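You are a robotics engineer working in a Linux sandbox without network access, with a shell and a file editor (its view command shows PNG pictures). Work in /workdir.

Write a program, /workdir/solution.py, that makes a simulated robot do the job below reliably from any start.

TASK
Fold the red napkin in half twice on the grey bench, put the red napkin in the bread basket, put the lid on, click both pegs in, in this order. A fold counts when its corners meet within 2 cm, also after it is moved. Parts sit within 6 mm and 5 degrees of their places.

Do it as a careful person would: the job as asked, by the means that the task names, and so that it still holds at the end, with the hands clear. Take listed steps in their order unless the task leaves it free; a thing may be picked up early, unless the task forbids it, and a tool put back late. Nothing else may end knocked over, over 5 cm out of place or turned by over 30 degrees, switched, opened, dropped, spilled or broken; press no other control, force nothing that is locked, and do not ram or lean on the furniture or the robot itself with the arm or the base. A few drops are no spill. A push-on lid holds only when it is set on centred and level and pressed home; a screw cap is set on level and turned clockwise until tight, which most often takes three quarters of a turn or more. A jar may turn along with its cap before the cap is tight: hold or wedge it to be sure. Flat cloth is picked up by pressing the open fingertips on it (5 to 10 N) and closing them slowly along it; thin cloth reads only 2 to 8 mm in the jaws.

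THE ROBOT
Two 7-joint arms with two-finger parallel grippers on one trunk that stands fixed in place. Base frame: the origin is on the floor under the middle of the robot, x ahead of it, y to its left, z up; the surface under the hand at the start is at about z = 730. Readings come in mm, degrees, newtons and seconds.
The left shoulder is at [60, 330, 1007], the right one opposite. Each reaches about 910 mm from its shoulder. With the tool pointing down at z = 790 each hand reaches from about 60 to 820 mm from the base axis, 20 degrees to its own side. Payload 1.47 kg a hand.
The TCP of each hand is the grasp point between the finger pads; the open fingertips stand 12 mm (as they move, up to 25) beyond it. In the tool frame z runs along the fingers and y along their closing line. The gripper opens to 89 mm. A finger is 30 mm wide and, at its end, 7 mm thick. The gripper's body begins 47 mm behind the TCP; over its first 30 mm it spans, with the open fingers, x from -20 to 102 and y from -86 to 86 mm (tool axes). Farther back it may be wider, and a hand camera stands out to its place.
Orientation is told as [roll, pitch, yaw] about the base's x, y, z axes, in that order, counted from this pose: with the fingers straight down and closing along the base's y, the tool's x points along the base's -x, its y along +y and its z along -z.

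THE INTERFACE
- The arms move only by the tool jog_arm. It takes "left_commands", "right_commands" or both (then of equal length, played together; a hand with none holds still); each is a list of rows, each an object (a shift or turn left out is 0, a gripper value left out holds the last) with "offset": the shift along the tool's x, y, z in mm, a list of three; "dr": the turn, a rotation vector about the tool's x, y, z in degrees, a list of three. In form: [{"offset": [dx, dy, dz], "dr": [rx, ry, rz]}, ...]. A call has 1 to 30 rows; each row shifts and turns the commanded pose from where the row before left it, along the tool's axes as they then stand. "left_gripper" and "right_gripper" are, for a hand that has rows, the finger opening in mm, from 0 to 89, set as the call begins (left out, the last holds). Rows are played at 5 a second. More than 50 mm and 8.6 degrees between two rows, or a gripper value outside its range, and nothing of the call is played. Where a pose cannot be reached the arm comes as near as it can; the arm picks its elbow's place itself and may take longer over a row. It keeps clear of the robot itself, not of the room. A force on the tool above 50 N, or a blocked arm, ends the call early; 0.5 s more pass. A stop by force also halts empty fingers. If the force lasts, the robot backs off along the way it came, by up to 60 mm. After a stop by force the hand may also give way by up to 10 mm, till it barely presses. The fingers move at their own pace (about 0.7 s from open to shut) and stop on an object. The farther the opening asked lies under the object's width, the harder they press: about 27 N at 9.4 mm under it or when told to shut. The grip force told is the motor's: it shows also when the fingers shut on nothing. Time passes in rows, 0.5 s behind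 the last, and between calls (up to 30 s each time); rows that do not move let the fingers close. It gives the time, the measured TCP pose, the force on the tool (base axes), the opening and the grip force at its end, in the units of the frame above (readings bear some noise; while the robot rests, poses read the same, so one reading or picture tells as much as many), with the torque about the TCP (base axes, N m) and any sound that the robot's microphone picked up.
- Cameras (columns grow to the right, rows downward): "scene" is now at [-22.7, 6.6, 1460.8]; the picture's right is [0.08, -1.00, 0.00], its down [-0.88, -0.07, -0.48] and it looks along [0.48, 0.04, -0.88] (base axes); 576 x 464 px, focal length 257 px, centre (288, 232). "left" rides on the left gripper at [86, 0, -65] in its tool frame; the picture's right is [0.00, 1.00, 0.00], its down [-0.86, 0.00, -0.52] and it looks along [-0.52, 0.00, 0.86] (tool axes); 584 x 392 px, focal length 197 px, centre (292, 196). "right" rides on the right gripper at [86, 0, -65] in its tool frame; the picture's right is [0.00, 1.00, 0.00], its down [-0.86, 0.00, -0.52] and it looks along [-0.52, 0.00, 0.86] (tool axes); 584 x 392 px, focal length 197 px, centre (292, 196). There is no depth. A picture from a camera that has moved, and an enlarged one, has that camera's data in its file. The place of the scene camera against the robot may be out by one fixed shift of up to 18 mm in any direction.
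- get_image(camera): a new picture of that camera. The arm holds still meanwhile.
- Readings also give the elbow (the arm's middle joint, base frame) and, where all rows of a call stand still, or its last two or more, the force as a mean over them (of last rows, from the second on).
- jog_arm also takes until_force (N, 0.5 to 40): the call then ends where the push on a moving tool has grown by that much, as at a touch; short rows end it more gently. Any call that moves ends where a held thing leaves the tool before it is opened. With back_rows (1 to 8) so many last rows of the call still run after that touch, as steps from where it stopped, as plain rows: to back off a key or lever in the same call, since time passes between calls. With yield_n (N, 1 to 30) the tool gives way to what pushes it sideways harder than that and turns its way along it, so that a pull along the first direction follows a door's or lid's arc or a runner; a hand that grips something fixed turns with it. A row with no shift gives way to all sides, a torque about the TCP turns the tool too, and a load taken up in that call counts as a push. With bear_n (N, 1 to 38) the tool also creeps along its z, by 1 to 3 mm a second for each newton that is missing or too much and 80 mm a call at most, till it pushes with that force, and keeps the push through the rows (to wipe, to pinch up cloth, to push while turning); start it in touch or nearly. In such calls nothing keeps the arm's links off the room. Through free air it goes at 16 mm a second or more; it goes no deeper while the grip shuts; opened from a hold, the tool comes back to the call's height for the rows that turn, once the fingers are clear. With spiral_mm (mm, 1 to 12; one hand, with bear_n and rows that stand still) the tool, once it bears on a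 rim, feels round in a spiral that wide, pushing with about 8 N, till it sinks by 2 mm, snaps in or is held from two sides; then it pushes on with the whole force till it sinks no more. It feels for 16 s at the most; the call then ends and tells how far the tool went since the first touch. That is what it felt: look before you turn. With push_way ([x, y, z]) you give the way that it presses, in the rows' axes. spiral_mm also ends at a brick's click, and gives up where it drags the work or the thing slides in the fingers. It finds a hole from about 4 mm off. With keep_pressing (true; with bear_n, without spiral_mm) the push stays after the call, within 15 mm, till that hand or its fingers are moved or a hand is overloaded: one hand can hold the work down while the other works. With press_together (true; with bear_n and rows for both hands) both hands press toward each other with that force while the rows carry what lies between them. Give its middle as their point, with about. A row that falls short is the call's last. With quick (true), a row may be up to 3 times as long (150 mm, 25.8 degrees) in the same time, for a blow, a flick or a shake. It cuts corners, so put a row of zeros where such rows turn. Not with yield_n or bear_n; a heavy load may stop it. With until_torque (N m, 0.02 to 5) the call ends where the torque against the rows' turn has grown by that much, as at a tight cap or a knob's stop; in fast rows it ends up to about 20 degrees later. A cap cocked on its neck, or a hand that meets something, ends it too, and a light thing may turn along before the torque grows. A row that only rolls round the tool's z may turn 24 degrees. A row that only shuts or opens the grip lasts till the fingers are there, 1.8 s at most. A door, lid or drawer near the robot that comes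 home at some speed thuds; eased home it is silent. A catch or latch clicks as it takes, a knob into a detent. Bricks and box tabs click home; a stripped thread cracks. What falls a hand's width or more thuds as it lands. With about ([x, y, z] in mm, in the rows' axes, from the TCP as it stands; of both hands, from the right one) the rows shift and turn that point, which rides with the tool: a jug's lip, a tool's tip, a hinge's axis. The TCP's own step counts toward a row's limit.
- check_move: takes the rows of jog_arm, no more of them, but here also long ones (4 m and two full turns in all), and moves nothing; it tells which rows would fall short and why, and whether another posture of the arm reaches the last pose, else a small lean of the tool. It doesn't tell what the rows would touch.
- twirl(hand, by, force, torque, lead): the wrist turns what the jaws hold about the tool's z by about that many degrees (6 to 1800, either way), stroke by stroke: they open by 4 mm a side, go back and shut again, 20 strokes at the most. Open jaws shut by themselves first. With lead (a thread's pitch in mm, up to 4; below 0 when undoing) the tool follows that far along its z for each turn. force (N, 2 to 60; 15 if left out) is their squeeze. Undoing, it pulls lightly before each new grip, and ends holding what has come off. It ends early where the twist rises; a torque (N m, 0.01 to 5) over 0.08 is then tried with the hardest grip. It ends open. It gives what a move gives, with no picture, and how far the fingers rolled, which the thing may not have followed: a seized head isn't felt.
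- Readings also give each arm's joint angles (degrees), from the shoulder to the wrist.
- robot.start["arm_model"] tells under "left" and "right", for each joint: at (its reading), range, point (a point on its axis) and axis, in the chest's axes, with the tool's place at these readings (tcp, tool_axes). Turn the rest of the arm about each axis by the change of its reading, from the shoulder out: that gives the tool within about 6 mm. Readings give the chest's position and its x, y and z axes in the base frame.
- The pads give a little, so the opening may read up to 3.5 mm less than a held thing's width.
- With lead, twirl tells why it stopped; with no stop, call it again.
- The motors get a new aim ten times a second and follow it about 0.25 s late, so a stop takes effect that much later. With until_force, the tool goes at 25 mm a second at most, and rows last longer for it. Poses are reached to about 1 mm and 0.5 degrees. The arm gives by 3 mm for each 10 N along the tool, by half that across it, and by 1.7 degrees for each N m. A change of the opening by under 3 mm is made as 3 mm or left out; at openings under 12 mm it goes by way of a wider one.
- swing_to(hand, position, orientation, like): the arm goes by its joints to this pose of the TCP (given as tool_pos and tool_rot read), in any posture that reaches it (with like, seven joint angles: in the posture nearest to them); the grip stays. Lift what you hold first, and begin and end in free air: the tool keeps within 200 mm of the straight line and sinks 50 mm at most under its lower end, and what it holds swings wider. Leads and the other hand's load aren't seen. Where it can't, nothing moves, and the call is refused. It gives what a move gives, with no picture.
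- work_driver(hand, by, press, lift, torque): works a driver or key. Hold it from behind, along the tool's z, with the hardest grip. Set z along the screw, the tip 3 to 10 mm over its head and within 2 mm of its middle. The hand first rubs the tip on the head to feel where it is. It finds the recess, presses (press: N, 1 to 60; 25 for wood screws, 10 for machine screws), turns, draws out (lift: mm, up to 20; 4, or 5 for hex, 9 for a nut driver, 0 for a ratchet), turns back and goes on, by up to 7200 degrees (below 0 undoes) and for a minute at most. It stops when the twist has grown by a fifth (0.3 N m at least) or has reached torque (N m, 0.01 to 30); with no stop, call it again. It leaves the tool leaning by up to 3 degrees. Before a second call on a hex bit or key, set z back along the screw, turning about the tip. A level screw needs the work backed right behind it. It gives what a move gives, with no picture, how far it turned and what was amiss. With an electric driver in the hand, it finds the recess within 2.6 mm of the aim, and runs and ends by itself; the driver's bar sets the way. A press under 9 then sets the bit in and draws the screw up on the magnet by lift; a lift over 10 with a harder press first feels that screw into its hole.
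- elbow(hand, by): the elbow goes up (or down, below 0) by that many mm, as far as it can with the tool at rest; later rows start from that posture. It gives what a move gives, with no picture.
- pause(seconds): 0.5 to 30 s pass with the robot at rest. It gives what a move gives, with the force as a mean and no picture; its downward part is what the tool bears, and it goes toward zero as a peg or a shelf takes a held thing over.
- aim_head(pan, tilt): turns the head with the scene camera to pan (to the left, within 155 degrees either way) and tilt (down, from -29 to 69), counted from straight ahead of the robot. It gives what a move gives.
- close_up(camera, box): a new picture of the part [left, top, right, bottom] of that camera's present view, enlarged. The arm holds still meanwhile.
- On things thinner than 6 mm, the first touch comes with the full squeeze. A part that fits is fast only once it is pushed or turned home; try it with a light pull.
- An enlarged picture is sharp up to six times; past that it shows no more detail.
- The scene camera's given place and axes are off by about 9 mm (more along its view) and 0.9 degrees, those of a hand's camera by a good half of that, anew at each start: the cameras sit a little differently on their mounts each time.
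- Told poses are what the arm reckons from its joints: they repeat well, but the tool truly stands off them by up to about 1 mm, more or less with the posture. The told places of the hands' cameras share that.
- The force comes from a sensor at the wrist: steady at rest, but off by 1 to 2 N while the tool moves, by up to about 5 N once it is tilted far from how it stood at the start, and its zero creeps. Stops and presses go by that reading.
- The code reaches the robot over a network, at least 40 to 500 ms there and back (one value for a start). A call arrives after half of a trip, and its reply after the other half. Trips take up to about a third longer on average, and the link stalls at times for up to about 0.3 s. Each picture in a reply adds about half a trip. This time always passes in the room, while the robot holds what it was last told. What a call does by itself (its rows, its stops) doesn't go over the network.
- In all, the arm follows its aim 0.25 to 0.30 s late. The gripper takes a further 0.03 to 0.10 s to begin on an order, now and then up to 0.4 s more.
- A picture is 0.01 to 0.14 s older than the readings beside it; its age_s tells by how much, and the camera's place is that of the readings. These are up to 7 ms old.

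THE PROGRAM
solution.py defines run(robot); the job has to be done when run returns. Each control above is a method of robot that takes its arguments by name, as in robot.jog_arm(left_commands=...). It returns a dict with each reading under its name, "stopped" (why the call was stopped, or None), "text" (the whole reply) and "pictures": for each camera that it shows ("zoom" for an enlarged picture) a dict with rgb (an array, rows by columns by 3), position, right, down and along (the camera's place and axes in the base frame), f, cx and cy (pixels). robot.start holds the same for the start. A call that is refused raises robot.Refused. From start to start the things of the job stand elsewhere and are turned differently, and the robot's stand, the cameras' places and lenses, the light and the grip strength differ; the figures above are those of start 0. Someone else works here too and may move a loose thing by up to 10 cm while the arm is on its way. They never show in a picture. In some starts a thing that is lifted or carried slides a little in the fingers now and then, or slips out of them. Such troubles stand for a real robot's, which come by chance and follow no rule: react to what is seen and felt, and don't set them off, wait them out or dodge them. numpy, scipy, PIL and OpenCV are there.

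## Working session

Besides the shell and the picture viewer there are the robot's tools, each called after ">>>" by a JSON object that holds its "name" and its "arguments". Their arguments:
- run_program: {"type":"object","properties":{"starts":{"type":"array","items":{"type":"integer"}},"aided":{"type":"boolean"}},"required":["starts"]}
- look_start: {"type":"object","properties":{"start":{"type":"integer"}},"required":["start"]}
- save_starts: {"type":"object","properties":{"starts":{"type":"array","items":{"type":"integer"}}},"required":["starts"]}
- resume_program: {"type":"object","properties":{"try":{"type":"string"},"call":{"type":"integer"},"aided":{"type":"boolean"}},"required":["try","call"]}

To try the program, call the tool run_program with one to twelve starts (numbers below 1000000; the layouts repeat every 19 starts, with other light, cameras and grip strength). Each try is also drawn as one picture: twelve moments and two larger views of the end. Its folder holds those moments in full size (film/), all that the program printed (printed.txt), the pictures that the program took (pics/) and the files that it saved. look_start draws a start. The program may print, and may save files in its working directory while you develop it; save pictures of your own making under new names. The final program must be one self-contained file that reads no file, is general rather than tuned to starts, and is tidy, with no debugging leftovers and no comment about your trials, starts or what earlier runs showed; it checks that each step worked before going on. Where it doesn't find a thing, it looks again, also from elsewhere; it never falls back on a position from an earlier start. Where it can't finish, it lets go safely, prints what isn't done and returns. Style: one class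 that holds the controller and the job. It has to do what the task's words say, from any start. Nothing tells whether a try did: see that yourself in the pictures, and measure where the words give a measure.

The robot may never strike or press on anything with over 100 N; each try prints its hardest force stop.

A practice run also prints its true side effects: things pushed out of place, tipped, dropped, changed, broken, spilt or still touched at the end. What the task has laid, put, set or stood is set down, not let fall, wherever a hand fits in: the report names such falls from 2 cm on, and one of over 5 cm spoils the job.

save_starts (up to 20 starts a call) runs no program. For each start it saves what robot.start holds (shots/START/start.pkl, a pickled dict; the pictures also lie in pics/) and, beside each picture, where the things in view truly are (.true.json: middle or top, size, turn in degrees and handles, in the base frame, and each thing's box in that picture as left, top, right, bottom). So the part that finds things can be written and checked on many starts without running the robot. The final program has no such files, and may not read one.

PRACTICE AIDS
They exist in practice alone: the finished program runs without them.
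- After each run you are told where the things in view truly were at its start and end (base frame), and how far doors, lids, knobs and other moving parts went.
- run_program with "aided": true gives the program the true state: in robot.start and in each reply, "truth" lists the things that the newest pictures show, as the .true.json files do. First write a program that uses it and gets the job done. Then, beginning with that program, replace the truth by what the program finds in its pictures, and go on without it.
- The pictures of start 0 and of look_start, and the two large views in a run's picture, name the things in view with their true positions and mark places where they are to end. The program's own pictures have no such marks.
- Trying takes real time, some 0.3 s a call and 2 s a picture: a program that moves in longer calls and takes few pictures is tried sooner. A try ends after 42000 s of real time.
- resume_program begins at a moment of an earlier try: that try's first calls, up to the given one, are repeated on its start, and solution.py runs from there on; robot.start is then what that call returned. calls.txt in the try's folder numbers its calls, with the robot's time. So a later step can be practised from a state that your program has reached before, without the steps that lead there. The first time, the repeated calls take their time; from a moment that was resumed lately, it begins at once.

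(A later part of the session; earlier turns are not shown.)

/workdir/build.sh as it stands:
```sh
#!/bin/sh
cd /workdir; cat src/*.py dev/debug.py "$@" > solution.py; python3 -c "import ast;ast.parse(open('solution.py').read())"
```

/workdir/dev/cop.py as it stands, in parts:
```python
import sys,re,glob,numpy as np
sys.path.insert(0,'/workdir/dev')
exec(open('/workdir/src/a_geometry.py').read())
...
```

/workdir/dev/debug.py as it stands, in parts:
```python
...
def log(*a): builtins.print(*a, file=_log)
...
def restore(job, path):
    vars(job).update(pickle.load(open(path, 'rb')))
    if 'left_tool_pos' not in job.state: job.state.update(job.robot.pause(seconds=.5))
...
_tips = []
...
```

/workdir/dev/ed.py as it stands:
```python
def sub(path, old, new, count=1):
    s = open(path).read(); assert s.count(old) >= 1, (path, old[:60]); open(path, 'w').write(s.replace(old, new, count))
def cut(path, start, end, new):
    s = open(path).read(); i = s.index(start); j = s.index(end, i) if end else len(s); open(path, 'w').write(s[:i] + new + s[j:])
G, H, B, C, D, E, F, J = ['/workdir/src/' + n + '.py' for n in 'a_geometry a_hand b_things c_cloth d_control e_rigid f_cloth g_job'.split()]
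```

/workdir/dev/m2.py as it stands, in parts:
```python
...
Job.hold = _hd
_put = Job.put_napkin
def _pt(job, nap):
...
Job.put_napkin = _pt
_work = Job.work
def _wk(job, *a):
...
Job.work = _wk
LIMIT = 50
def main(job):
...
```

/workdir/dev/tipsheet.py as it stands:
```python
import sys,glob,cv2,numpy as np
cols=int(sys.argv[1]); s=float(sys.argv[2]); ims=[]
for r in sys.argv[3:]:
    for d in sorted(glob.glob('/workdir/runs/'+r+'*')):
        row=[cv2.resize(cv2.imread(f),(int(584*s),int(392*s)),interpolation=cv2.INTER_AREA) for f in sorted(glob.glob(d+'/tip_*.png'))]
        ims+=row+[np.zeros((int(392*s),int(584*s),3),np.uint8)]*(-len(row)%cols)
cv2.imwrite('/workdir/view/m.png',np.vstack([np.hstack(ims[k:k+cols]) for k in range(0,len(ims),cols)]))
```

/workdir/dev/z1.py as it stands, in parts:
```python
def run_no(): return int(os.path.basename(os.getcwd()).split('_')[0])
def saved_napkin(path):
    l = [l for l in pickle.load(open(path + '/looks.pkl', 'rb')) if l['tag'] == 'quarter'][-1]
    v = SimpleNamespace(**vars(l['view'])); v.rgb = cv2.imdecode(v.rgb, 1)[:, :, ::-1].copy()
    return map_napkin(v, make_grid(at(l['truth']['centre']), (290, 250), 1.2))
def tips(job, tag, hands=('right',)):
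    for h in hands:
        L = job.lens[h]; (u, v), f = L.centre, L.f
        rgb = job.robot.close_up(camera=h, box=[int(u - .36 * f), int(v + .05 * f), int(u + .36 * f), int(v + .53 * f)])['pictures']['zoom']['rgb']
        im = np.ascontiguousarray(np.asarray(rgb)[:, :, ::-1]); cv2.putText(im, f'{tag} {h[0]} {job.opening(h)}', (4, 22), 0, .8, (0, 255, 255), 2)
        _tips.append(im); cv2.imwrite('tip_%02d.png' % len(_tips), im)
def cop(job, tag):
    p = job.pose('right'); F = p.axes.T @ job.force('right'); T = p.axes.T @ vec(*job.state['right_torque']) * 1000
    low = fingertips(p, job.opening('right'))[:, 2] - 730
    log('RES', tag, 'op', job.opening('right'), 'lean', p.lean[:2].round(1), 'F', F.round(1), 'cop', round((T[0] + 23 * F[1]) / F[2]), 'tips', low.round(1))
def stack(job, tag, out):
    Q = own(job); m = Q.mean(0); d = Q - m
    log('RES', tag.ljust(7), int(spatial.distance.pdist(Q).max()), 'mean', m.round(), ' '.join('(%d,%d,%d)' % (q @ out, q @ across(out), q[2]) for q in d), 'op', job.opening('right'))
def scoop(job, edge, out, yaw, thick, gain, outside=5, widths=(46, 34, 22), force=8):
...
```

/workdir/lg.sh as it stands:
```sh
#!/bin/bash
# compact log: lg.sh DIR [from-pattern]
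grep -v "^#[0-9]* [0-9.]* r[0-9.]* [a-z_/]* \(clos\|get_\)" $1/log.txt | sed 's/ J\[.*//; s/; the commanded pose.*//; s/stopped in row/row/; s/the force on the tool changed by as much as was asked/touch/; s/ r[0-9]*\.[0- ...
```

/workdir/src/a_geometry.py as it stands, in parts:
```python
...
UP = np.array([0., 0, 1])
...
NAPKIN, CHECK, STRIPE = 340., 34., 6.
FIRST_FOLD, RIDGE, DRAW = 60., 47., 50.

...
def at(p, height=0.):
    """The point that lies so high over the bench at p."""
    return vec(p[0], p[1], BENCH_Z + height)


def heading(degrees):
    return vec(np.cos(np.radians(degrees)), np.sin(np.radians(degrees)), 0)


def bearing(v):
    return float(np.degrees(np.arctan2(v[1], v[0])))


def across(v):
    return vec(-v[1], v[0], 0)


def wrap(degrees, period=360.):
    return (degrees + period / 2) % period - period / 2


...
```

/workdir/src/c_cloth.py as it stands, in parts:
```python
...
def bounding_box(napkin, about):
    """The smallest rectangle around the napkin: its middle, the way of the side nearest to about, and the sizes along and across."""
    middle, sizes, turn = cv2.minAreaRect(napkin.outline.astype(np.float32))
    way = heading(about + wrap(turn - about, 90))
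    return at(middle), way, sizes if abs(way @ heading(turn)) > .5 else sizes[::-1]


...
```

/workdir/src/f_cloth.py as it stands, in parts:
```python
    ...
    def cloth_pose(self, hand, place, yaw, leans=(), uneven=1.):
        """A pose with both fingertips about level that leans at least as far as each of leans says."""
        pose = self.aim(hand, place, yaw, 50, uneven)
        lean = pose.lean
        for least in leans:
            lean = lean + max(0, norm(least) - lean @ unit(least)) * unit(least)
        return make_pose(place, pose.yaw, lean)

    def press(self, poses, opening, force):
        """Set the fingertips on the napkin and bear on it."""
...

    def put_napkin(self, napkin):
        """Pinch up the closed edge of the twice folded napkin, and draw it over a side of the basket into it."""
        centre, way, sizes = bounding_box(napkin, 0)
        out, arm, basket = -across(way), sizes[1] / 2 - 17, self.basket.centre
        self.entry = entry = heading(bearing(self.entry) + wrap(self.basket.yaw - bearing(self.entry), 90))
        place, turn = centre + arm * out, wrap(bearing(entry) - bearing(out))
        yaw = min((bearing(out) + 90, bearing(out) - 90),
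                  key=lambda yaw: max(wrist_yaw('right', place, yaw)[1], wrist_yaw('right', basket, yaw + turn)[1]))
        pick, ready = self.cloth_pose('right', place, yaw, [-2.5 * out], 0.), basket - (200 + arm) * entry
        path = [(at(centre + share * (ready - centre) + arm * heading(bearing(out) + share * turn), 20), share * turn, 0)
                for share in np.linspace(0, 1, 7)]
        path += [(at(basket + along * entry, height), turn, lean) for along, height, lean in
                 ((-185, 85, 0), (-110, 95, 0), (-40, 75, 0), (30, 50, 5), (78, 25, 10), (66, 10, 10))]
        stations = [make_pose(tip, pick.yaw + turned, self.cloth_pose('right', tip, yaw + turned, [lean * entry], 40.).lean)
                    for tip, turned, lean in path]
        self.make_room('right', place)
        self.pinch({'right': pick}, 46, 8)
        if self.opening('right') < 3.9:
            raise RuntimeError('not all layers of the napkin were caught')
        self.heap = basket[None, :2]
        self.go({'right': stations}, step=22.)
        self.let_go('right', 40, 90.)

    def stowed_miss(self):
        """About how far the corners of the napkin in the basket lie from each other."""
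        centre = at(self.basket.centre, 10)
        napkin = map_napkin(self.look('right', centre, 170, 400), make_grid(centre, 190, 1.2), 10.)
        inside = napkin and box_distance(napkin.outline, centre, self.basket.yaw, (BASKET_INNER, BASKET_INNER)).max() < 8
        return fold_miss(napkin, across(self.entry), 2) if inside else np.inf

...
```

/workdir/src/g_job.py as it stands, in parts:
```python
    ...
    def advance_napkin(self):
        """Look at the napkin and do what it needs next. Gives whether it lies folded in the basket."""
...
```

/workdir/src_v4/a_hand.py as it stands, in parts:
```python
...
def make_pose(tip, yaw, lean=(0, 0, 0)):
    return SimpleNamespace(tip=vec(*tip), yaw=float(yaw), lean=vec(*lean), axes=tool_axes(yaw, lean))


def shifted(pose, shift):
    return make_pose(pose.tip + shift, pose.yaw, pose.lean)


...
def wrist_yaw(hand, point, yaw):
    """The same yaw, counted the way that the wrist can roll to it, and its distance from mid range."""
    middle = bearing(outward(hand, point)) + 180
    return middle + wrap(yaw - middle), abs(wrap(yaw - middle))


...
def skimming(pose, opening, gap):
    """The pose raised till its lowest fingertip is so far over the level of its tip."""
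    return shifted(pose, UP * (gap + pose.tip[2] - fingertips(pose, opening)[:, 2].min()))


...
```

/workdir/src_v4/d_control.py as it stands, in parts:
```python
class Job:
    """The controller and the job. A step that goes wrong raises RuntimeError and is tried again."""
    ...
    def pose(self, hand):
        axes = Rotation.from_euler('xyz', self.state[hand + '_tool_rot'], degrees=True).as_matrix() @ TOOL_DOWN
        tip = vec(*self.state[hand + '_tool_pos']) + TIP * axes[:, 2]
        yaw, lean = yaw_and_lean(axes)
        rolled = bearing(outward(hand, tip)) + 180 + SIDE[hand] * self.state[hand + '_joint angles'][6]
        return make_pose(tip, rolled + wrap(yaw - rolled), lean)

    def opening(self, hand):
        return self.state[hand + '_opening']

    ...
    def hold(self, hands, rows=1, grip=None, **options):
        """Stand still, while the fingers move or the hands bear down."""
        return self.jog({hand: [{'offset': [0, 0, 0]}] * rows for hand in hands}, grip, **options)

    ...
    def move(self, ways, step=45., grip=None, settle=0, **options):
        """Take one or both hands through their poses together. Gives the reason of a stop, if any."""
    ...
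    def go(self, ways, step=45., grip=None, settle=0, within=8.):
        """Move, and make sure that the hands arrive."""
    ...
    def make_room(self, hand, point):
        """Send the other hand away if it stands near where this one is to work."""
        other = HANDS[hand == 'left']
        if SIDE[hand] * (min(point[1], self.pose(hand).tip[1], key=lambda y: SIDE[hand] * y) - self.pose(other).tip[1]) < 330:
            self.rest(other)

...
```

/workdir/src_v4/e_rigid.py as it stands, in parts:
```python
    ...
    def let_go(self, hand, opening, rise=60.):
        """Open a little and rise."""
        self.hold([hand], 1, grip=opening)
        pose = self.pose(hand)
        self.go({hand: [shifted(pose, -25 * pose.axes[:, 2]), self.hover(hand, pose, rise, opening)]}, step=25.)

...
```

```bash
cd /workdir; grep RES runs/106_start19/log.txt | cut -c1-220; python3 dev/tipsheet.py 3 1 106
```

```text
RES [537.8  12.1 730. ] (176.373291015625, 174.76953125) 183.6986937522888
RES before  13 mean [614.  99. 732.] (-1,4,0) (3,1,0) (-1,-8,0) (0,2,1) op 46.4
RES pressed op 46.8 lean [-0.4  3.8] F [-3.7  1.1 -8. ] cop 22 tips [5.6 6.1 2.5 2.  5.5 6.  2.4 1.9]
RES step op 34.8 lean [0.  4.6] F [-1.   3.9 -8.7] cop 13 tips [5.  5.6 2.2 1.7 5.2 5.7 2.4 1.8]
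RES step op 22.8 lean [-0.3  7.2] F [ 0.7  3.7 -8.6] cop 2 tips [5.2 6.1 2.4 1.5 5.4 6.2 2.5 1.6]
RES shut op 4.4 lean [-0.7  7.3] F [-1.3  1.9 -7.7] cop -11 tips [3.4 4.3 2.9 2.  3.3 4.2 2.8 1.9]
RES lifted  13 mean [616.  98. 732.] (-1,5,0) (3,1,0) (-2,-7,0) (0,1,1) op 4.4
```

View /workdir/view/m.png

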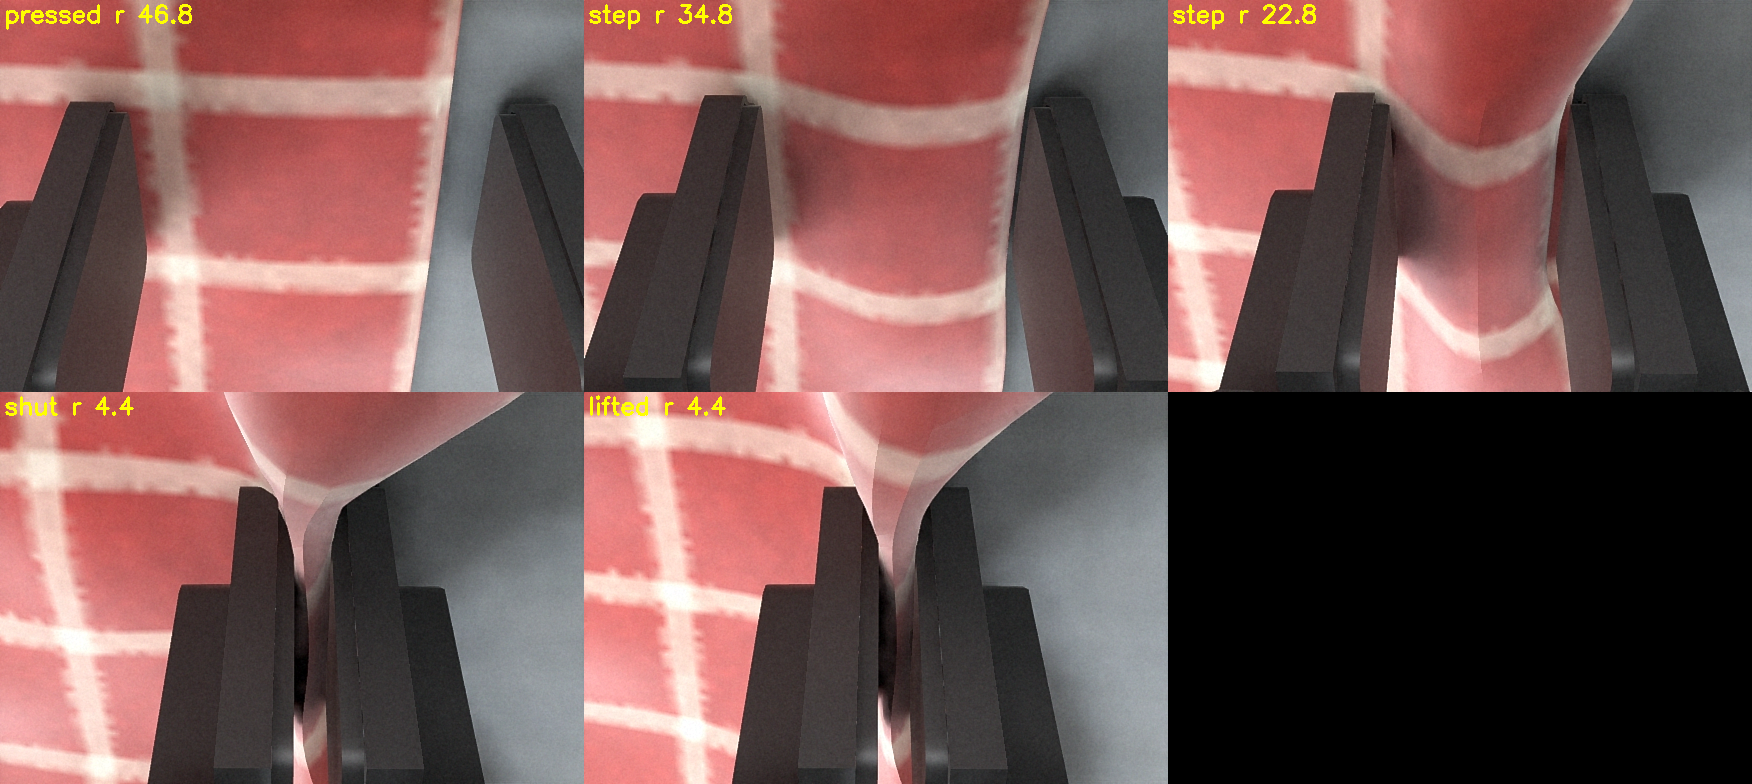

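```bash
cd /workdir; cp -r src src_v5; python3 - <<'E'
import sys; sys.path.insert(0,'/workdir/dev')
from ed import *
cut(F,"    def put_napkin(self, napkin):","    def stowed_miss(self):",'''    def scoop(self, pose, out):
        """Push all layers at the napkin's edge up against the inner finger, which stands still at pose.

        The hand tilts as it closes, so that the outer finger stays on the bench.
        """
        def posed(width, tilted_for):
            tilt = np.degrees(np.arcsin(STACK / (tilted_for + 7)))
            return make_pose(pose.tip + width / 2 * out, pose.yaw, pose.lean - tilt * out)

        self.press({'right': posed(RIDGE, RIDGE)}, RIDGE, 8)
        for width, grip, step in ((35, 35, 10.), (23, 23, 10.), (6, 0, 3.)):
            goal = posed(width, max(width, 23))
            goal.tip[2] = self.pose('right').tip[2]
            self.move({'right': goal}, step, grip, settle=1, bear_n=8)
        self.hold(['right'], 1, grip=0, bear_n=8)
        self.taken['right'] = goal
        self.move({'right': shifted(self.pose('right'), UP * 12)})
        if self.opening('right') < 3.7:
            raise RuntimeError('not all layers of the napkin were caught')

    def put_napkin(self, napkin):
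        """Take the twice folded napkin by its closed edge, and draw it over a side of the basket into it."""
        centre, way, sizes = bounding_box(napkin, 0)
        out, arm, basket = -across(way), sizes[1] / 2 + 7 - RIDGE, self.basket.centre
        self.entry = entry = heading(bearing(self.entry) + wrap(self.basket.yaw - bearing(self.entry), 90))
        place, turn = centre + arm * out, wrap(bearing(entry) - bearing(out))
        yaw = min((bearing(out) + 90, bearing(out) - 90),
                  key=lambda yaw: max(wrist_yaw('right', place, yaw)[1], wrist_yaw('right', basket, yaw + turn)[1]))
        pick, ready = self.cloth_pose('right', place, yaw, uneven=0.), basket - (200 + arm) * entry
        path = [(at(centre + share * (ready - centre) + arm * heading(bearing(out) + share * turn), 20), share * turn, 0)
                for share in np.linspace(0, 1, 7)]
        path += [(at(basket + along * entry, height), turn, lean) for along, height, lean in
                 ((-185, 85, 0), (-110, 95, 0), (-40, 75, 0), (30, 50, 5), (78, 25, 10), (66, 10, 10))]
        stations = [make_pose(tip, pick.yaw + turned, self.cloth_pose('right', tip, yaw + turned, [lean * entry], 40.).lean)
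                    for tip, turned, lean in path]
        self.make_room('right', place)
        self.scoop(pick, out)
        self.heap = basket[None, :2]
        self.go({'right': stations}, step=22.)
        self.let_go('right', 40, 90.)

''')
sub(G,"FIRST_FOLD, RIDGE, DRAW = 60., 47., 50.","FIRST_FOLD, RIDGE, DRAW, STACK = 60., 47., 50., 3.5")
cut('/workdir/dev/m2.py',"_put = Job.put_napkin","_work = Job.work",'''_scoop = Job.scoop
def _pt(job, *a):
    try: _scoop(job, *a)
    finally: tips(job, 'scoop'); log('RES === scoop', job.opening('right'))
Job.scoop = _pt
''')
E
cat > dev/z2.py <<'E'
def main(job):
    global JOB
    JOB = job; restore(job, '../105_start19/state_quarter37.pkl'); nap = saved_napkin('../105_start19')
    job.put_napkin(nap); job.advance_napkin()
E
./build.sh dev/m2.py dev/z1.py dev/z2.py
```

```text
(no output)
```

>>> {"name": "resume_program", "arguments": {"try": "105_start19", "call": 175, "aided": true}}

```text
start 19: the program ran to its end; ended at 470 s after 9 calls; force stops 0; side effects: bread napkin is still touched; picture: runs/107_start19/film.png
truly, at the start (base frame, mm): red napkin middle [426.0, 38.0, 750.0], its own corners [[520.0, 85.0, 731.0], [451.0, -18.0, 731.0], [446.0, -89.0, 735.0], [336.0, 157.0, 731.0]], 30% lying open; grey bench top [475.0, 40.0, 730.0], turned -90.0 degrees; bread basket top [450.0, -345.0, 734.0], turned -55.0 degrees; bread basket middle [450.0, -345.0, 757.0], turned -55.0 degrees; woven basket lid middle [383.0, 411.0, 757.0], turned -104.0 degrees; red lid peg middle [394.0, 187.0, 740.0], turned 7.0 degrees; red lid peg middle [235.0, 171.0, 740.0], turned -21.0 degrees
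truly, at the end (base frame, mm): red napkin middle [543.0, 26.0, 735.0], its own corners [[635.0, 94.0, 732.0], [626.0, 99.0, 732.0], [616.0, 104.0, 731.0], [631.0, 91.0, 733.0]], 24% lying open; grey bench top [475.0, 40.0, 730.0], turned -90.0 degrees; bread basket top [450.0, -345.0, 734.0], turned -55.0 degrees; bread basket middle [450.0, -345.0, 757.0], turned -55.0 degrees; woven basket lid middle [383.0, 411.0, 757.0], turned -104.0 degrees; red lid peg middle [625.0, 257.0, 741.0], turned -46.0 degrees; red lid peg middle [279.0, 253.0, 741.0], turned -46.0 degrees
ERR not all layers of the napkin were caught
```

```bash
cd /workdir; ./lg.sh runs/107_start19 | head -12; ./lg.sh runs/106_start19 | grep -v RES;  python3 dev/tipsheet.py 1 1 107
```

```text
#1 458.4 put_napkin/scoop/press/travel right=5 rightG=47.0 r [542. -58.9 753.7] y-176 l[-0. 4.] F[-0.2, -0.3, 0.6] o46.4/0
#2 460.3 put_napkin/scoop/press right=4 until_force=8 r [542.3 -58.5 731.8] y-177 l[-0. 4.] F[-0.4, -0.1, 1.0] o46.4/0
#3 461.6 put_napkin/scoop/press/hold right=2 bear_n=8 r [542.2 -58.4 731.6] y-177 l[0. 3.] F[-3.4, -1.7, 8.0][-0.16, -0.05, -0.05] o46.8/2
#4 462.9 put_napkin/scoop right=2 rightG=35.0 bear_n=8 r [544.5 -56.3 733. ] y-177 l[-0. 5.] F[-1.5, -4.5, 8.4][-0.23, -0.08, -0.09] o35.6/2
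#5 464.6 put_napkin/scoop right=3 rightG=23.0 bear_n=8 r [542. -46. 734.1] y-176 l[-0. 7.] F[0.9, -4.2, 7.7][-0.12, -0.15, -0.04] o23.2/2
#6 466.3 put_napkin/scoop right=4 rightG=0.0 bear_n=8 r [539.7 -35.9 733.1] y-176 l[-1. 7.] F[-0.8, -3.2, 7.9][0.04, -0.1, -0.03] o4.0/4
#7 467.5 put_napkin/scoop/hold right=1 rightG=0.0 bear_n=8 r [539.7 -35.9 733.1] y-176 l[-1. 7.] F[-0.9, -3.2, 7.6][0.04, -0.12, -0.03] o4.0/5
#8 468.6 put_napkin/scoop right=1 r [537.5 -35. 740.5] y-176 l[-1. 7.] F[-0.4, -0.6, 0.0] o3.6/4
RES === scoop 3.6
Traceback (most recent call last): File "solution.py", line 1793, in run try: main(job) ~~~~^^^^^ File "solution.py", line 1948, in main job.put_napkin(nap); job.advance_napkin() ~~~~~~~~~~~~~~^^^^^ File "solution.py", line 1591, 
RuntimeError: not all layers of the napkin were caught

#1 0.0 VARIANT/stack/own get_ camera=scene
#2 459.2 VARIANT/scoop/press/travel right=5 rightG=46.0 r [541.7 -59.6 753.6] y-176 l[-0. 4.] F[0.2, -0.5, 0.9] o46.4/0
#3 461.2 VARIANT/scoop/press right=4 until_force=8 r [543. -59. 732.2] y-177 l[-1. 4.] F[0.2, -0.4, 0.5] o46.4/0
#4 462.6 VARIANT/scoop/press/hold right=2 bear_n=8 r [543.1 -58.7 732. ] y-177 l[-0. 4.] F[-3.6, -1.8, 7.9][-0.2, -0.07, -0.12] o46.8/2
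#5 462.6 VARIANT/scoop/tips clos camera=right box=[221, 205, 362, 300]
#6 464.5 VARIANT/scoop right=2 rightG=34.0 bear_n=8 r [544.2 -56.2 733. ] y-176 l[0. 5.] F[-0.8, -4.6, 8.4][-0.21, 0.05, -0.01] o34.8/2
#7 464.5 VARIANT/scoop/tips clos camera=right box=[221, 205, 362, 300]
#8 466.5 VARIANT/scoop right=2 rightG=22.0 bear_n=8 r [542. -46.6 733.8] y-176 l[-0. 7.] F[1.0, -4.7, 8.1][-0.09, -0.14, -0.05] o22.8/2
#9 466.5 VARIANT/scoop/tips clos camera=right box=[221, 205, 362, 300]
#10 468.7 VARIANT/scoop right=3 rightG=0.0 bear_n=8 r [539.5 -36.3 733.1] y-176 l[-1. 7.] F[0.1, -2.9, 6.5][0.07, 0.0, 0.0] o4.4/28
#11 469.9 VARIANT/scoop/hold right=1 rightG=0.0 bear_n=8 r [539.7 -36.1 733.1] y-176 l[-1. 7.] F[-1.1, -2.9, 7.4][0.05, -0.06, -0.01] o4.4/29
#12 469.9 VARIANT/scoop/tips clos camera=right box=[221, 205, 362, 300]
#13 471.8 VARIANT/scoop right=1 r [537.8 -36.7 740.6] y-176 l[-1. 7.] F[0.1, -0.4, -0.2] o4.4/28
#14 471.8 VARIANT/scoop/tips clos camera=right box=[221, 205, 362, 300]
#15 471.8 VARIANT/scoop/stack/own get_ camera=scene
```

View /workdir/view/m.png

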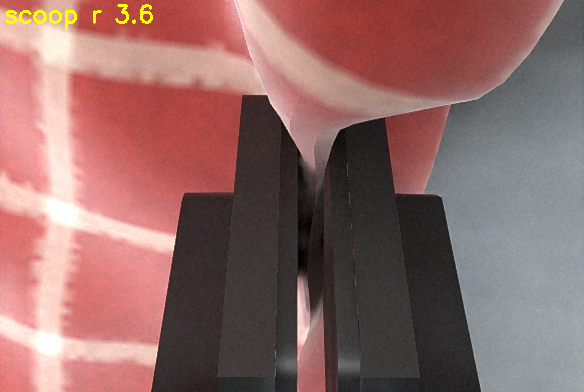

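```bash
cd /workdir; cat > dev/z3.py <<'E'
def tilt_for(thick, width): return np.degrees(np.arcsin(thick / (width + 7)))
def steps_scoop(job, edge, out, yaw, steps, shots=()):
    """steps: width, depth of the inner pad, tilt, force (0: in the air at that height)"""
    posed = lambda width, depth, tilt, force: make_pose(edge + (max(width, 6) / 2 - depth) * out, yaw, -tilt * out)
    job.press({'right': posed(*steps[0])}, steps[0][0], steps[0][3]); cop(job, 'pressed')
    for k, s in enumerate(steps[1:], 1):
        p = posed(*s); p.tip[2] = job.pose('right').tip[2]
        if s[3] > 0: job.move({'right': p}, 10. if s[0] else 3., s[0], settle=1, bear_n=s[3])
        else:
            p = skimming(make_pose(at(p.tip), p.yaw, p.lean), s[0], -s[3] + 1.7); job.move({'right': p}, 10., s[0], settle=1)
        cop(job, 'step')
        if k in shots: tips(job, 'step')
    job.move({'right': shifted(job.pose('right'), UP * 12)}); tips(job, 'lifted %d' % run_no()); stack(job, 'lifted', out)
    p = job.pose('right'); job.move({'right': [make_pose(p.tip + UP * 15 + 15 * out, p.yaw), make_pose(p.tip + UP * 60 + 90 * out, p.yaw)]}, 22., settle=1); stack(job, 'drawn', out)
    rgb = job.robot.get_image(camera='right')['pictures']['right']['rgb']; _tips.append(0); cv2.imwrite('tip_%02d.png' % len(_tips), np.asarray(rgb)[:, :, ::-1])
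def still(widths, thick, force, outside=6):
    return [(w, widths[0] - outside, tilt_for(thick, max(w, 24)), force) for w in widths]
V = {
 108: (0, still((62, 50, 38, 26, 0), 2.3, 12)),
 109: (0, still((72, 60, 48), 2.3, 12) + [(24, 42, 7, 6), (0, 33, 7, 6)]),
 110: (0, still((50, 38, 26, 0), 2.3, 12)),
 111: (0, still((72, 60, 46), 2.3, 12) + [(46, 66, 0, -4), (0, 46, 0, -4)]),
}
def VARIANT(job, nap, edge, out, yaw):
    lat, steps = V[run_no()]; steps_scoop(job, edge + lat * across(out), out, yaw, steps, (2,))
E
./build.sh dev/z1.py dev/z3.py
```

```text
(no output)
```

>>> {"name": "resume_program", "arguments": {"try": "105_start19", "call": 175, "aided": true}}

```text
start 19: the program ran to its end; ended at 476 s after 14 calls; force stops 0; side effects: bread napkin is still touched; picture: runs/108_start19/film.png
truly, at the start (base frame, mm): red napkin middle [426.0, 38.0, 750.0], its own corners [[520.0, 85.0, 731.0], [451.0, -18.0, 731.0], [446.0, -89.0, 735.0], [336.0, 157.0, 731.0]], 30% lying open; grey bench top [475.0, 40.0, 730.0], turned -90.0 degrees; bread basket top [450.0, -345.0, 734.0], turned -55.0 degrees; bread basket middle [450.0, -345.0, 757.0], turned -55.0 degrees; woven basket lid middle [383.0, 411.0, 757.0], turned -104.0 degrees; red lid peg middle [394.0, 187.0, 740.0], turned 7.0 degrees; red lid peg middle [235.0, 171.0, 740.0], turned -21.0 degrees
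truly, at the end (base frame, mm): red napkin middle [547.0, -43.0, 749.0], its own corners [[633.0, 2.0, 732.0], [581.0, 86.0, 733.0], [571.0, 85.0, 732.0], [626.0, -13.0, 734.0]], 27% lying open; grey bench top [475.0, 40.0, 730.0], turned -90.0 degrees; bread basket top [450.0, -345.0, 734.0], turned -55.0 degrees; bread basket middle [450.0, -345.0, 757.0], turned -55.0 degrees; woven basket lid middle [383.0, 411.0, 757.0], turned -104.0 degrees; red lid peg middle [625.0, 257.0, 741.0], turned -46.0 degrees; red lid peg middle [279.0, 253.0, 741.0], turned -46.0 degrees
```

>>> {"name": "resume_program", "arguments": {"try": "105_start19", "call": 175, "aided": true}}

```text
start 19: the program ran to its end; ended at 475 s after 14 calls; force stops 0; side effects: bread napkin is still touched; picture: runs/109_start19/film.png
truly, at the start (base frame, mm): red napkin middle [426.0, 38.0, 750.0], its own corners [[520.0, 85.0, 731.0], [451.0, -18.0, 731.0], [446.0, -89.0, 735.0], [336.0, 157.0, 731.0]], 30% lying open; grey bench top [475.0, 40.0, 730.0], turned -90.0 degrees; bread basket top [450.0, -345.0, 734.0], turned -55.0 degrees; bread basket middle [450.0, -345.0, 757.0], turned -55.0 degrees; woven basket lid middle [383.0, 411.0, 757.0], turned -104.0 degrees; red lid peg middle [394.0, 187.0, 740.0], turned 7.0 degrees; red lid peg middle [235.0, 171.0, 740.0], turned -21.0 degrees
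truly, at the end (base frame, mm): red napkin middle [546.0, -70.0, 751.0], its own corners [[626.0, -18.0, 733.0], [571.0, 62.0, 732.0], [560.0, 60.0, 732.0], [618.0, -36.0, 734.0]], 27% lying open; grey bench top [475.0, 40.0, 730.0], turned -90.0 degrees; bread basket top [450.0, -345.0, 734.0], turned -55.0 degrees; bread basket middle [450.0, -345.0, 757.0], turned -55.0 degrees; woven basket lid middle [383.0, 411.0, 757.0], turned -104.0 degrees; red lid peg middle [625.0, 257.0, 741.0], turned -46.0 degrees; red lid peg middle [279.0, 253.0, 741.0], turned -46.0 degrees
```

>>> {"name": "resume_program", "arguments": {"try": "105_start19", "call": 175, "aided": true}}

```text
start 19: the program ran to its end; ended at 474 s after 13 calls; force stops 0; side effects: bread napkin is still touched; picture: runs/110_start19/film.png
truly, at the start (base frame, mm): red napkin middle [426.0, 38.0, 750.0], its own corners [[520.0, 85.0, 731.0], [451.0, -18.0, 731.0], [446.0, -89.0, 735.0], [336.0, 157.0, 731.0]], 30% lying open; grey bench top [475.0, 40.0, 730.0], turned -90.0 degrees; bread basket top [450.0, -345.0, 734.0], turned -55.0 degrees; bread basket middle [450.0, -345.0, 757.0], turned -55.0 degrees; woven basket lid middle [383.0, 411.0, 757.0], turned -104.0 degrees; red lid peg middle [394.0, 187.0, 740.0], turned 7.0 degrees; red lid peg middle [235.0, 171.0, 740.0], turned -21.0 degrees
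truly, at the end (base frame, mm): red napkin middle [543.0, -78.0, 759.0], its own corners [[624.0, -10.0, 732.0], [621.0, -14.0, 731.0], [611.0, -9.0, 731.0], [621.0, -11.0, 733.0]], 19% lying open; grey bench top [475.0, 40.0, 730.0], turned -90.0 degrees; bread basket top [450.0, -345.0, 734.0], turned -55.0 degrees; bread basket middle [450.0, -345.0, 757.0], turned -55.0 degrees; woven basket lid middle [383.0, 411.0, 757.0], turned -104.0 degrees; red lid peg middle [625.0, 257.0, 741.0], turned -46.0 degrees; red lid peg middle [279.0, 253.0, 741.0], turned -46.0 degrees
```

>>> {"name": "resume_program", "arguments": {"try": "105_start19", "call": 175, "aided": true}}

```text
start 19: the program ran to its end; ended at 474 s after 14 calls; force stops 0; side effects: bread napkin is still touched; picture: runs/111_start19/film.png
truly, at the start (base frame, mm): red napkin middle [426.0, 38.0, 750.0], its own corners [[520.0, 85.0, 731.0], [451.0, -18.0, 731.0], [446.0, -89.0, 735.0], [336.0, 157.0, 731.0]], 30% lying open; grey bench top [475.0, 40.0, 730.0], turned -90.0 degrees; bread basket top [450.0, -345.0, 734.0], turned -55.0 degrees; bread basket middle [450.0, -345.0, 757.0], turned -55.0 degrees; woven basket lid middle [383.0, 411.0, 757.0], turned -104.0 degrees; red lid peg middle [394.0, 187.0, 740.0], turned 7.0 degrees; red lid peg middle [235.0, 171.0, 740.0], turned -21.0 degrees
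truly, at the end (base frame, mm): red napkin middle [543.0, -102.0, 772.0], its own corners [[615.0, -45.0, 733.0], [611.0, -46.0, 732.0], [608.0, -39.0, 732.0], [613.0, -47.0, 734.0]], 14% lying open; grey bench top [475.0, 40.0, 730.0], turned -90.0 degrees; bread basket top [450.0, -345.0, 734.0], turned -55.0 degrees; bread basket middle [450.0, -345.0, 757.0], turned -55.0 degrees; woven basket lid middle [383.0, 411.0, 757.0], turned -104.0 degrees; red lid peg middle [625.0, 257.0, 741.0], turned -46.0 degrees; red lid peg middle [279.0, 253.0, 741.0], turned -46.0 degrees
```

```bash
cd /workdir; for r in 108 109 110 111; do echo $r; grep "RES\|Error" runs/${r}_start19/log.txt | cut -c1-150 | tail -n +2; done; python3 dev/tipsheet.py 3 .8 108 109 110 111
```

```text
108
RES pressed op 63.6 lean [0.1 1.7] F [ -6.    2.3 -13.2] cop 13 tips [4.1 4.3 2.2 2.  4.2 4.4 2.3 2.1]
RES step op 51.2 lean [0.1 2.1] F [ -3.2   4.7 -14.6] cop 11 tips [4.1 4.4 2.3 2.  4.2 4.5 2.4 2.1]
RES step op 39.2 lean [0.1 2.7] F [  0.9   4.7 -12.7] cop 8 tips [4.2 4.5 2.4 2.  4.4 4.7 2.5 2.2]
RES step op 26.4 lean [-0.1  4.2] F [  0.4   5.7 -12.8] cop 9 tips [4.2 4.7 2.3 1.8 4.3 4.8 2.3 1.8]
RES step op 12.8 lean [-0.3  4.7] F [ -0.4   3.4 -12.1] cop -16 tips [3.7 4.3 2.7 2.1 3.7 4.3 2.7 2.1]
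RES lifted  13 mean [618. 102. 732.] (-1,5,0) (3,2,0) (-1,-7,0) (0,0,1) op 12.4
RES drawn   112 mean [603.  40. 733.] (39,27,0) (-47,-18,0) (-46,-28,0) (54,19,1) op 12.4
109
RES pressed op 73.6 lean [0.1 1.4] F [ -4.5   2.  -11.4] cop 11 tips [4.1 4.3 2.3 2.1 4.2 4.4 2.4 2.2]
RES step op 62.0 lean [0.  1.6] F [ -3.3   6.  -14.3] cop 11 tips [4.1 4.3 2.3 2.1 4.1 4.3 2.4 2.2]
RES step op 48.8 lean [0.1 2.4] F [  0.7   5.6 -13.4] cop 16 tips [4.3 4.6 2.3 2.  4.5 4.8 2.4 2.1]
RES step op 23.6 lean [-0.4  7.6] F [ 3.4  1.4 -8.8] cop 10 tips [5.7 6.6 2.5 1.6 5.7 6.6 2.6 1.7]
RES step op 12.4 lean [-0.7  7.5] F [ 0.2 -0.4 -5.9] cop -17 tips [4.7 5.6 3.1 2.1 4.6 5.5 3.  2. ]
RES lifted  14 mean [616.  89. 732.] (-1,5,0) (0,2,-1) (-5,-7,-1) (6,0,2) op 12.0
RES drawn   112 mean [594.  17. 733.] (37,29,0) (-46,-19,0) (-45,-30,0) (54,20,1) op 12.0
110
RES pressed op 51.2 lean [0.1 1.9] F [ -6.1   2.  -13.4] cop 11 tips [3.8 4.1 2.1 1.9 3.9 4.2 2.2 2. ]
RES step op 37.6 lean [0.1 2.9] F [ -2.3   4.6 -14.1] cop 9 tips [4.  4.3 2.1 1.7 4.1 4.5 2.2 1.9]
RES step op 26.8 lean [0.  4.1] F [  1.4   5.3 -11.3] cop 3 tips [4.4 4.9 2.4 1.9 4.5 5.  2.6 2.1]
RES step op 6.0 lean [-0.4  4.7] F [  0.2   3.2 -12.2] cop -11 tips [3.2 3.7 2.7 2.1 3.1 3.7 2.6 2. ]
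RES lifted  13 mean [617. 104. 732.] (0,4,0) (3,1,0) (-2,-8,0) (0,1,1) op 6.0
RES drawn   13 mean [619. -11. 732.] (0,4,0) (3,1,0) (-2,-8,0) (0,1,1) op 6.0
111
RES pressed op 73.6 lean [0.1 1.4] F [ -4.9   1.3 -11. ] cop 16 tips [4.1 4.3 2.3 2.1 4.2 4.4 2.4 2.2]
RES step op 61.2 lean [0.  1.7] F [ -2.7   4.  -14.1] cop 20 tips [4.1 4.3 2.3 2.1 4.2 4.4 2.4 2.2]
RES step op 47.2 lean [0.  2.4] F [ -0.6   6.1 -14.5] cop 12 tips [4.4 4.7 2.4 2.1 4.5 4.8 2.5 2.2]
RES step op 46.4 lean [0.  0.9] F [ 1.6  0.1 -6.2] cop -42 tips [3.  3.2 2.3 2.2 3.1 3.2 2.4 2.3]
RES step op 14.8 lean [-0.2  0.1] F [-0.2 -2.3 -6.2] cop -2 tips [4.5 4.5 4.4 4.4 4.4 4.4 4.3 4.3]
RES lifted  7 mean [600.  82. 733.] (0,1,0) (2,0,0) (-4,-2,0) (2,0,1) op 4.8
RES drawn   9 mean [612. -44. 733.] (0,3,0) (1,0,0) (-5,-3,0) (2,1,1) op 4.8
```

View /workdir/view/m.png

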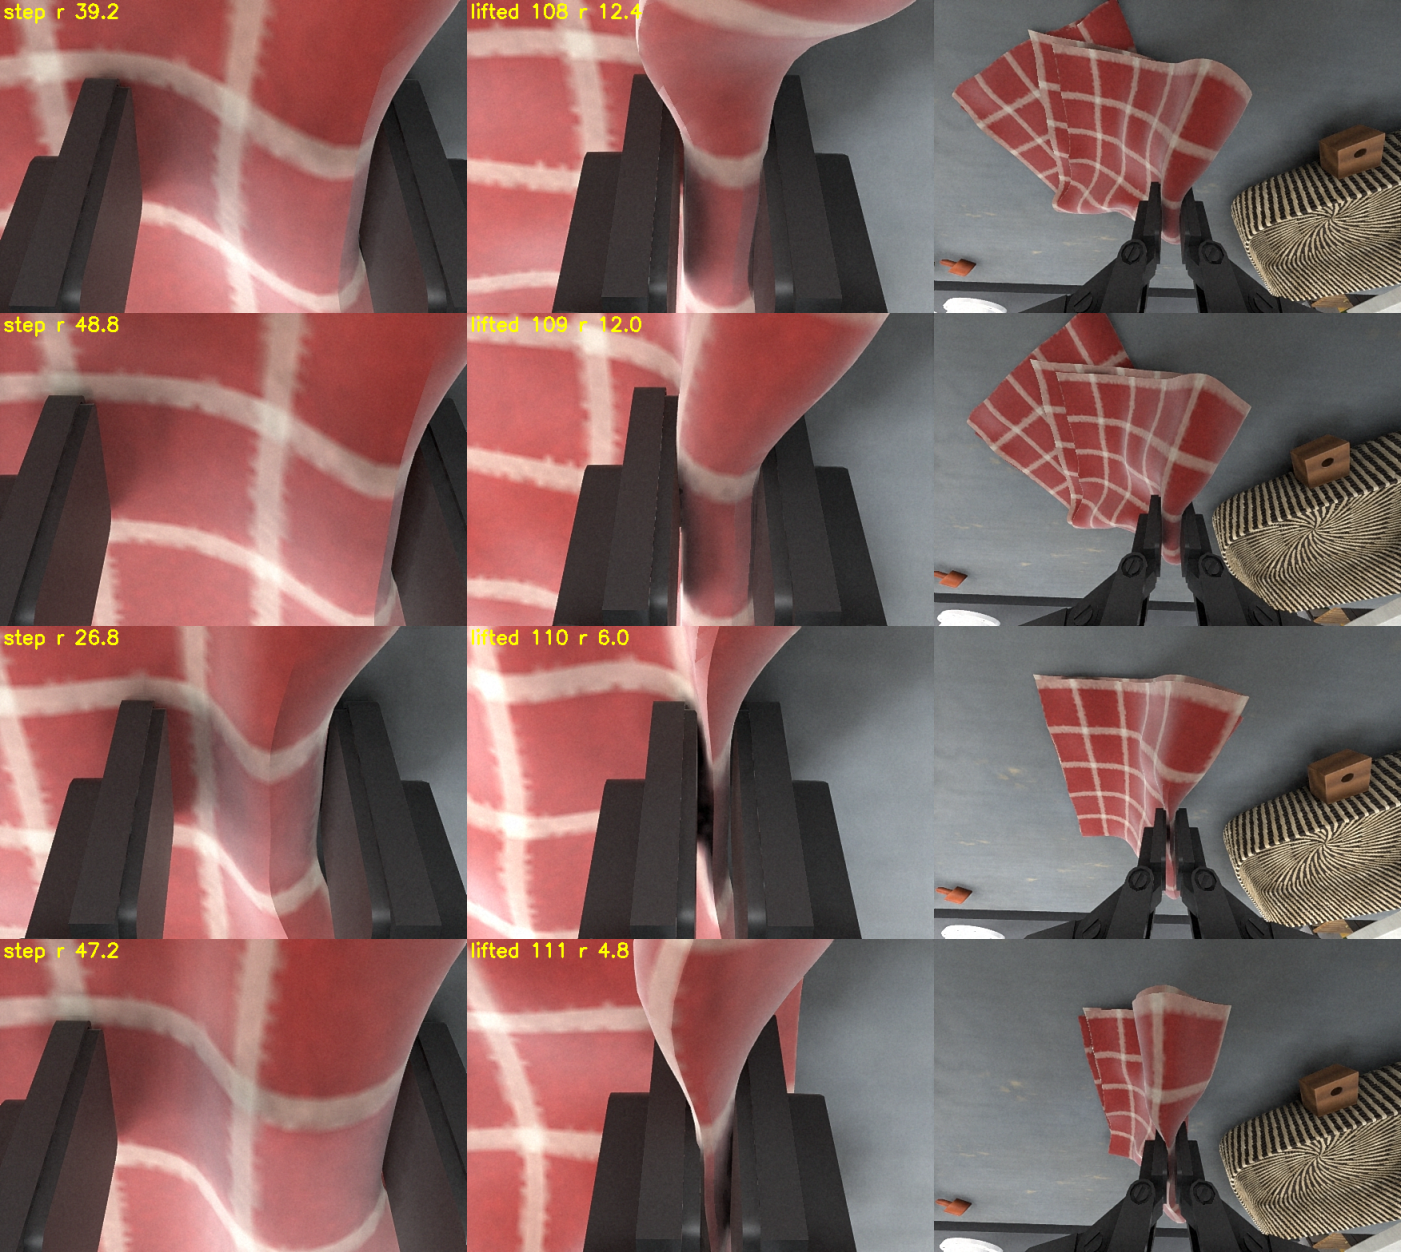

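```bash
cd /workdir; python3 - <<'E'
import sys; sys.path.insert(0,'/workdir/dev')
from ed import *
cut(F,"    def scoop(self, pose, out):","    def put_napkin(self, napkin):",'''    def scoop(self, pose, out):
        """Push all layers at the napkin's edge up against the inner finger, which stands still at pose.

        The hand tilts as it closes, so that the outer finger stays on the bench. A poor hold is spread again.
        """
        def posed(width):
            tilt = np.degrees(np.arcsin(STACK / (max(width, 24) + 7)))
            return make_pose(pose.tip + (outward_by + max(width, 6) / 2) * out, pose.yaw, pose.lean - tilt * out)

        def slide(width, step):
            goal = posed(width)
            goal.tip[2] = self.pose('right').tip[2]
            self.move({'right': goal}, step, width, settle=1, bear_n=12)

        for outward_by in (0, 4, -3):
            self.press({'right': posed(SCOOP + 6 - outward_by)}, SCOOP + 6 - outward_by, 12)
            for width, step in ((38, 10.), (26, 10.), (0, 3.)):
                slide(width, step)
            self.move({'right': shifted(self.pose('right'), UP * 12)}, settle=1)
            if 3.9 < self.opening('right') < 9.5:
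                self.taken['right'] = posed(0)
                return
            self.move({'right': shifted(self.pose('right'), -UP * 12)}, step=4., until_force=6)
            slide(SCOOP + 6, 5.)
        raise RuntimeError('not all layers of the napkin were caught')

''')
sub(F,"sizes[1] / 2 + 7 - RIDGE, self","sizes[1] / 2 - SCOOP, self")
sub(G,"FIRST_FOLD, RIDGE, DRAW, STACK = 60., 47., 50., 3.5","FIRST_FOLD, RIDGE, DRAW, SCOOP, STACK = 60., 47., 50., 44., 2.3")
cut('/workdir/dev/m2.py',"_scoop = Job.scoop","_work = Job.work",'''_move = Job.move
def _mv(job, *a, **k):
    import sys
    name = sys._getframe(1).f_code.co_name; r = _move(job, *a, **k)
    if name == 'scoop' and k.get('settle'): tips(job, 'scoop'); log('RES === scoop', job.opening('right'))
    return r
Job.move = _mv
''')
sub('/workdir/dev/m2.py','LIMIT = 50','LIMIT = 60')
sub('/workdir/dev/debug.py',"('_hd', ","('_hd', '_mv', ")
E
./build.sh dev/m2.py
```

```text
(no output)
```

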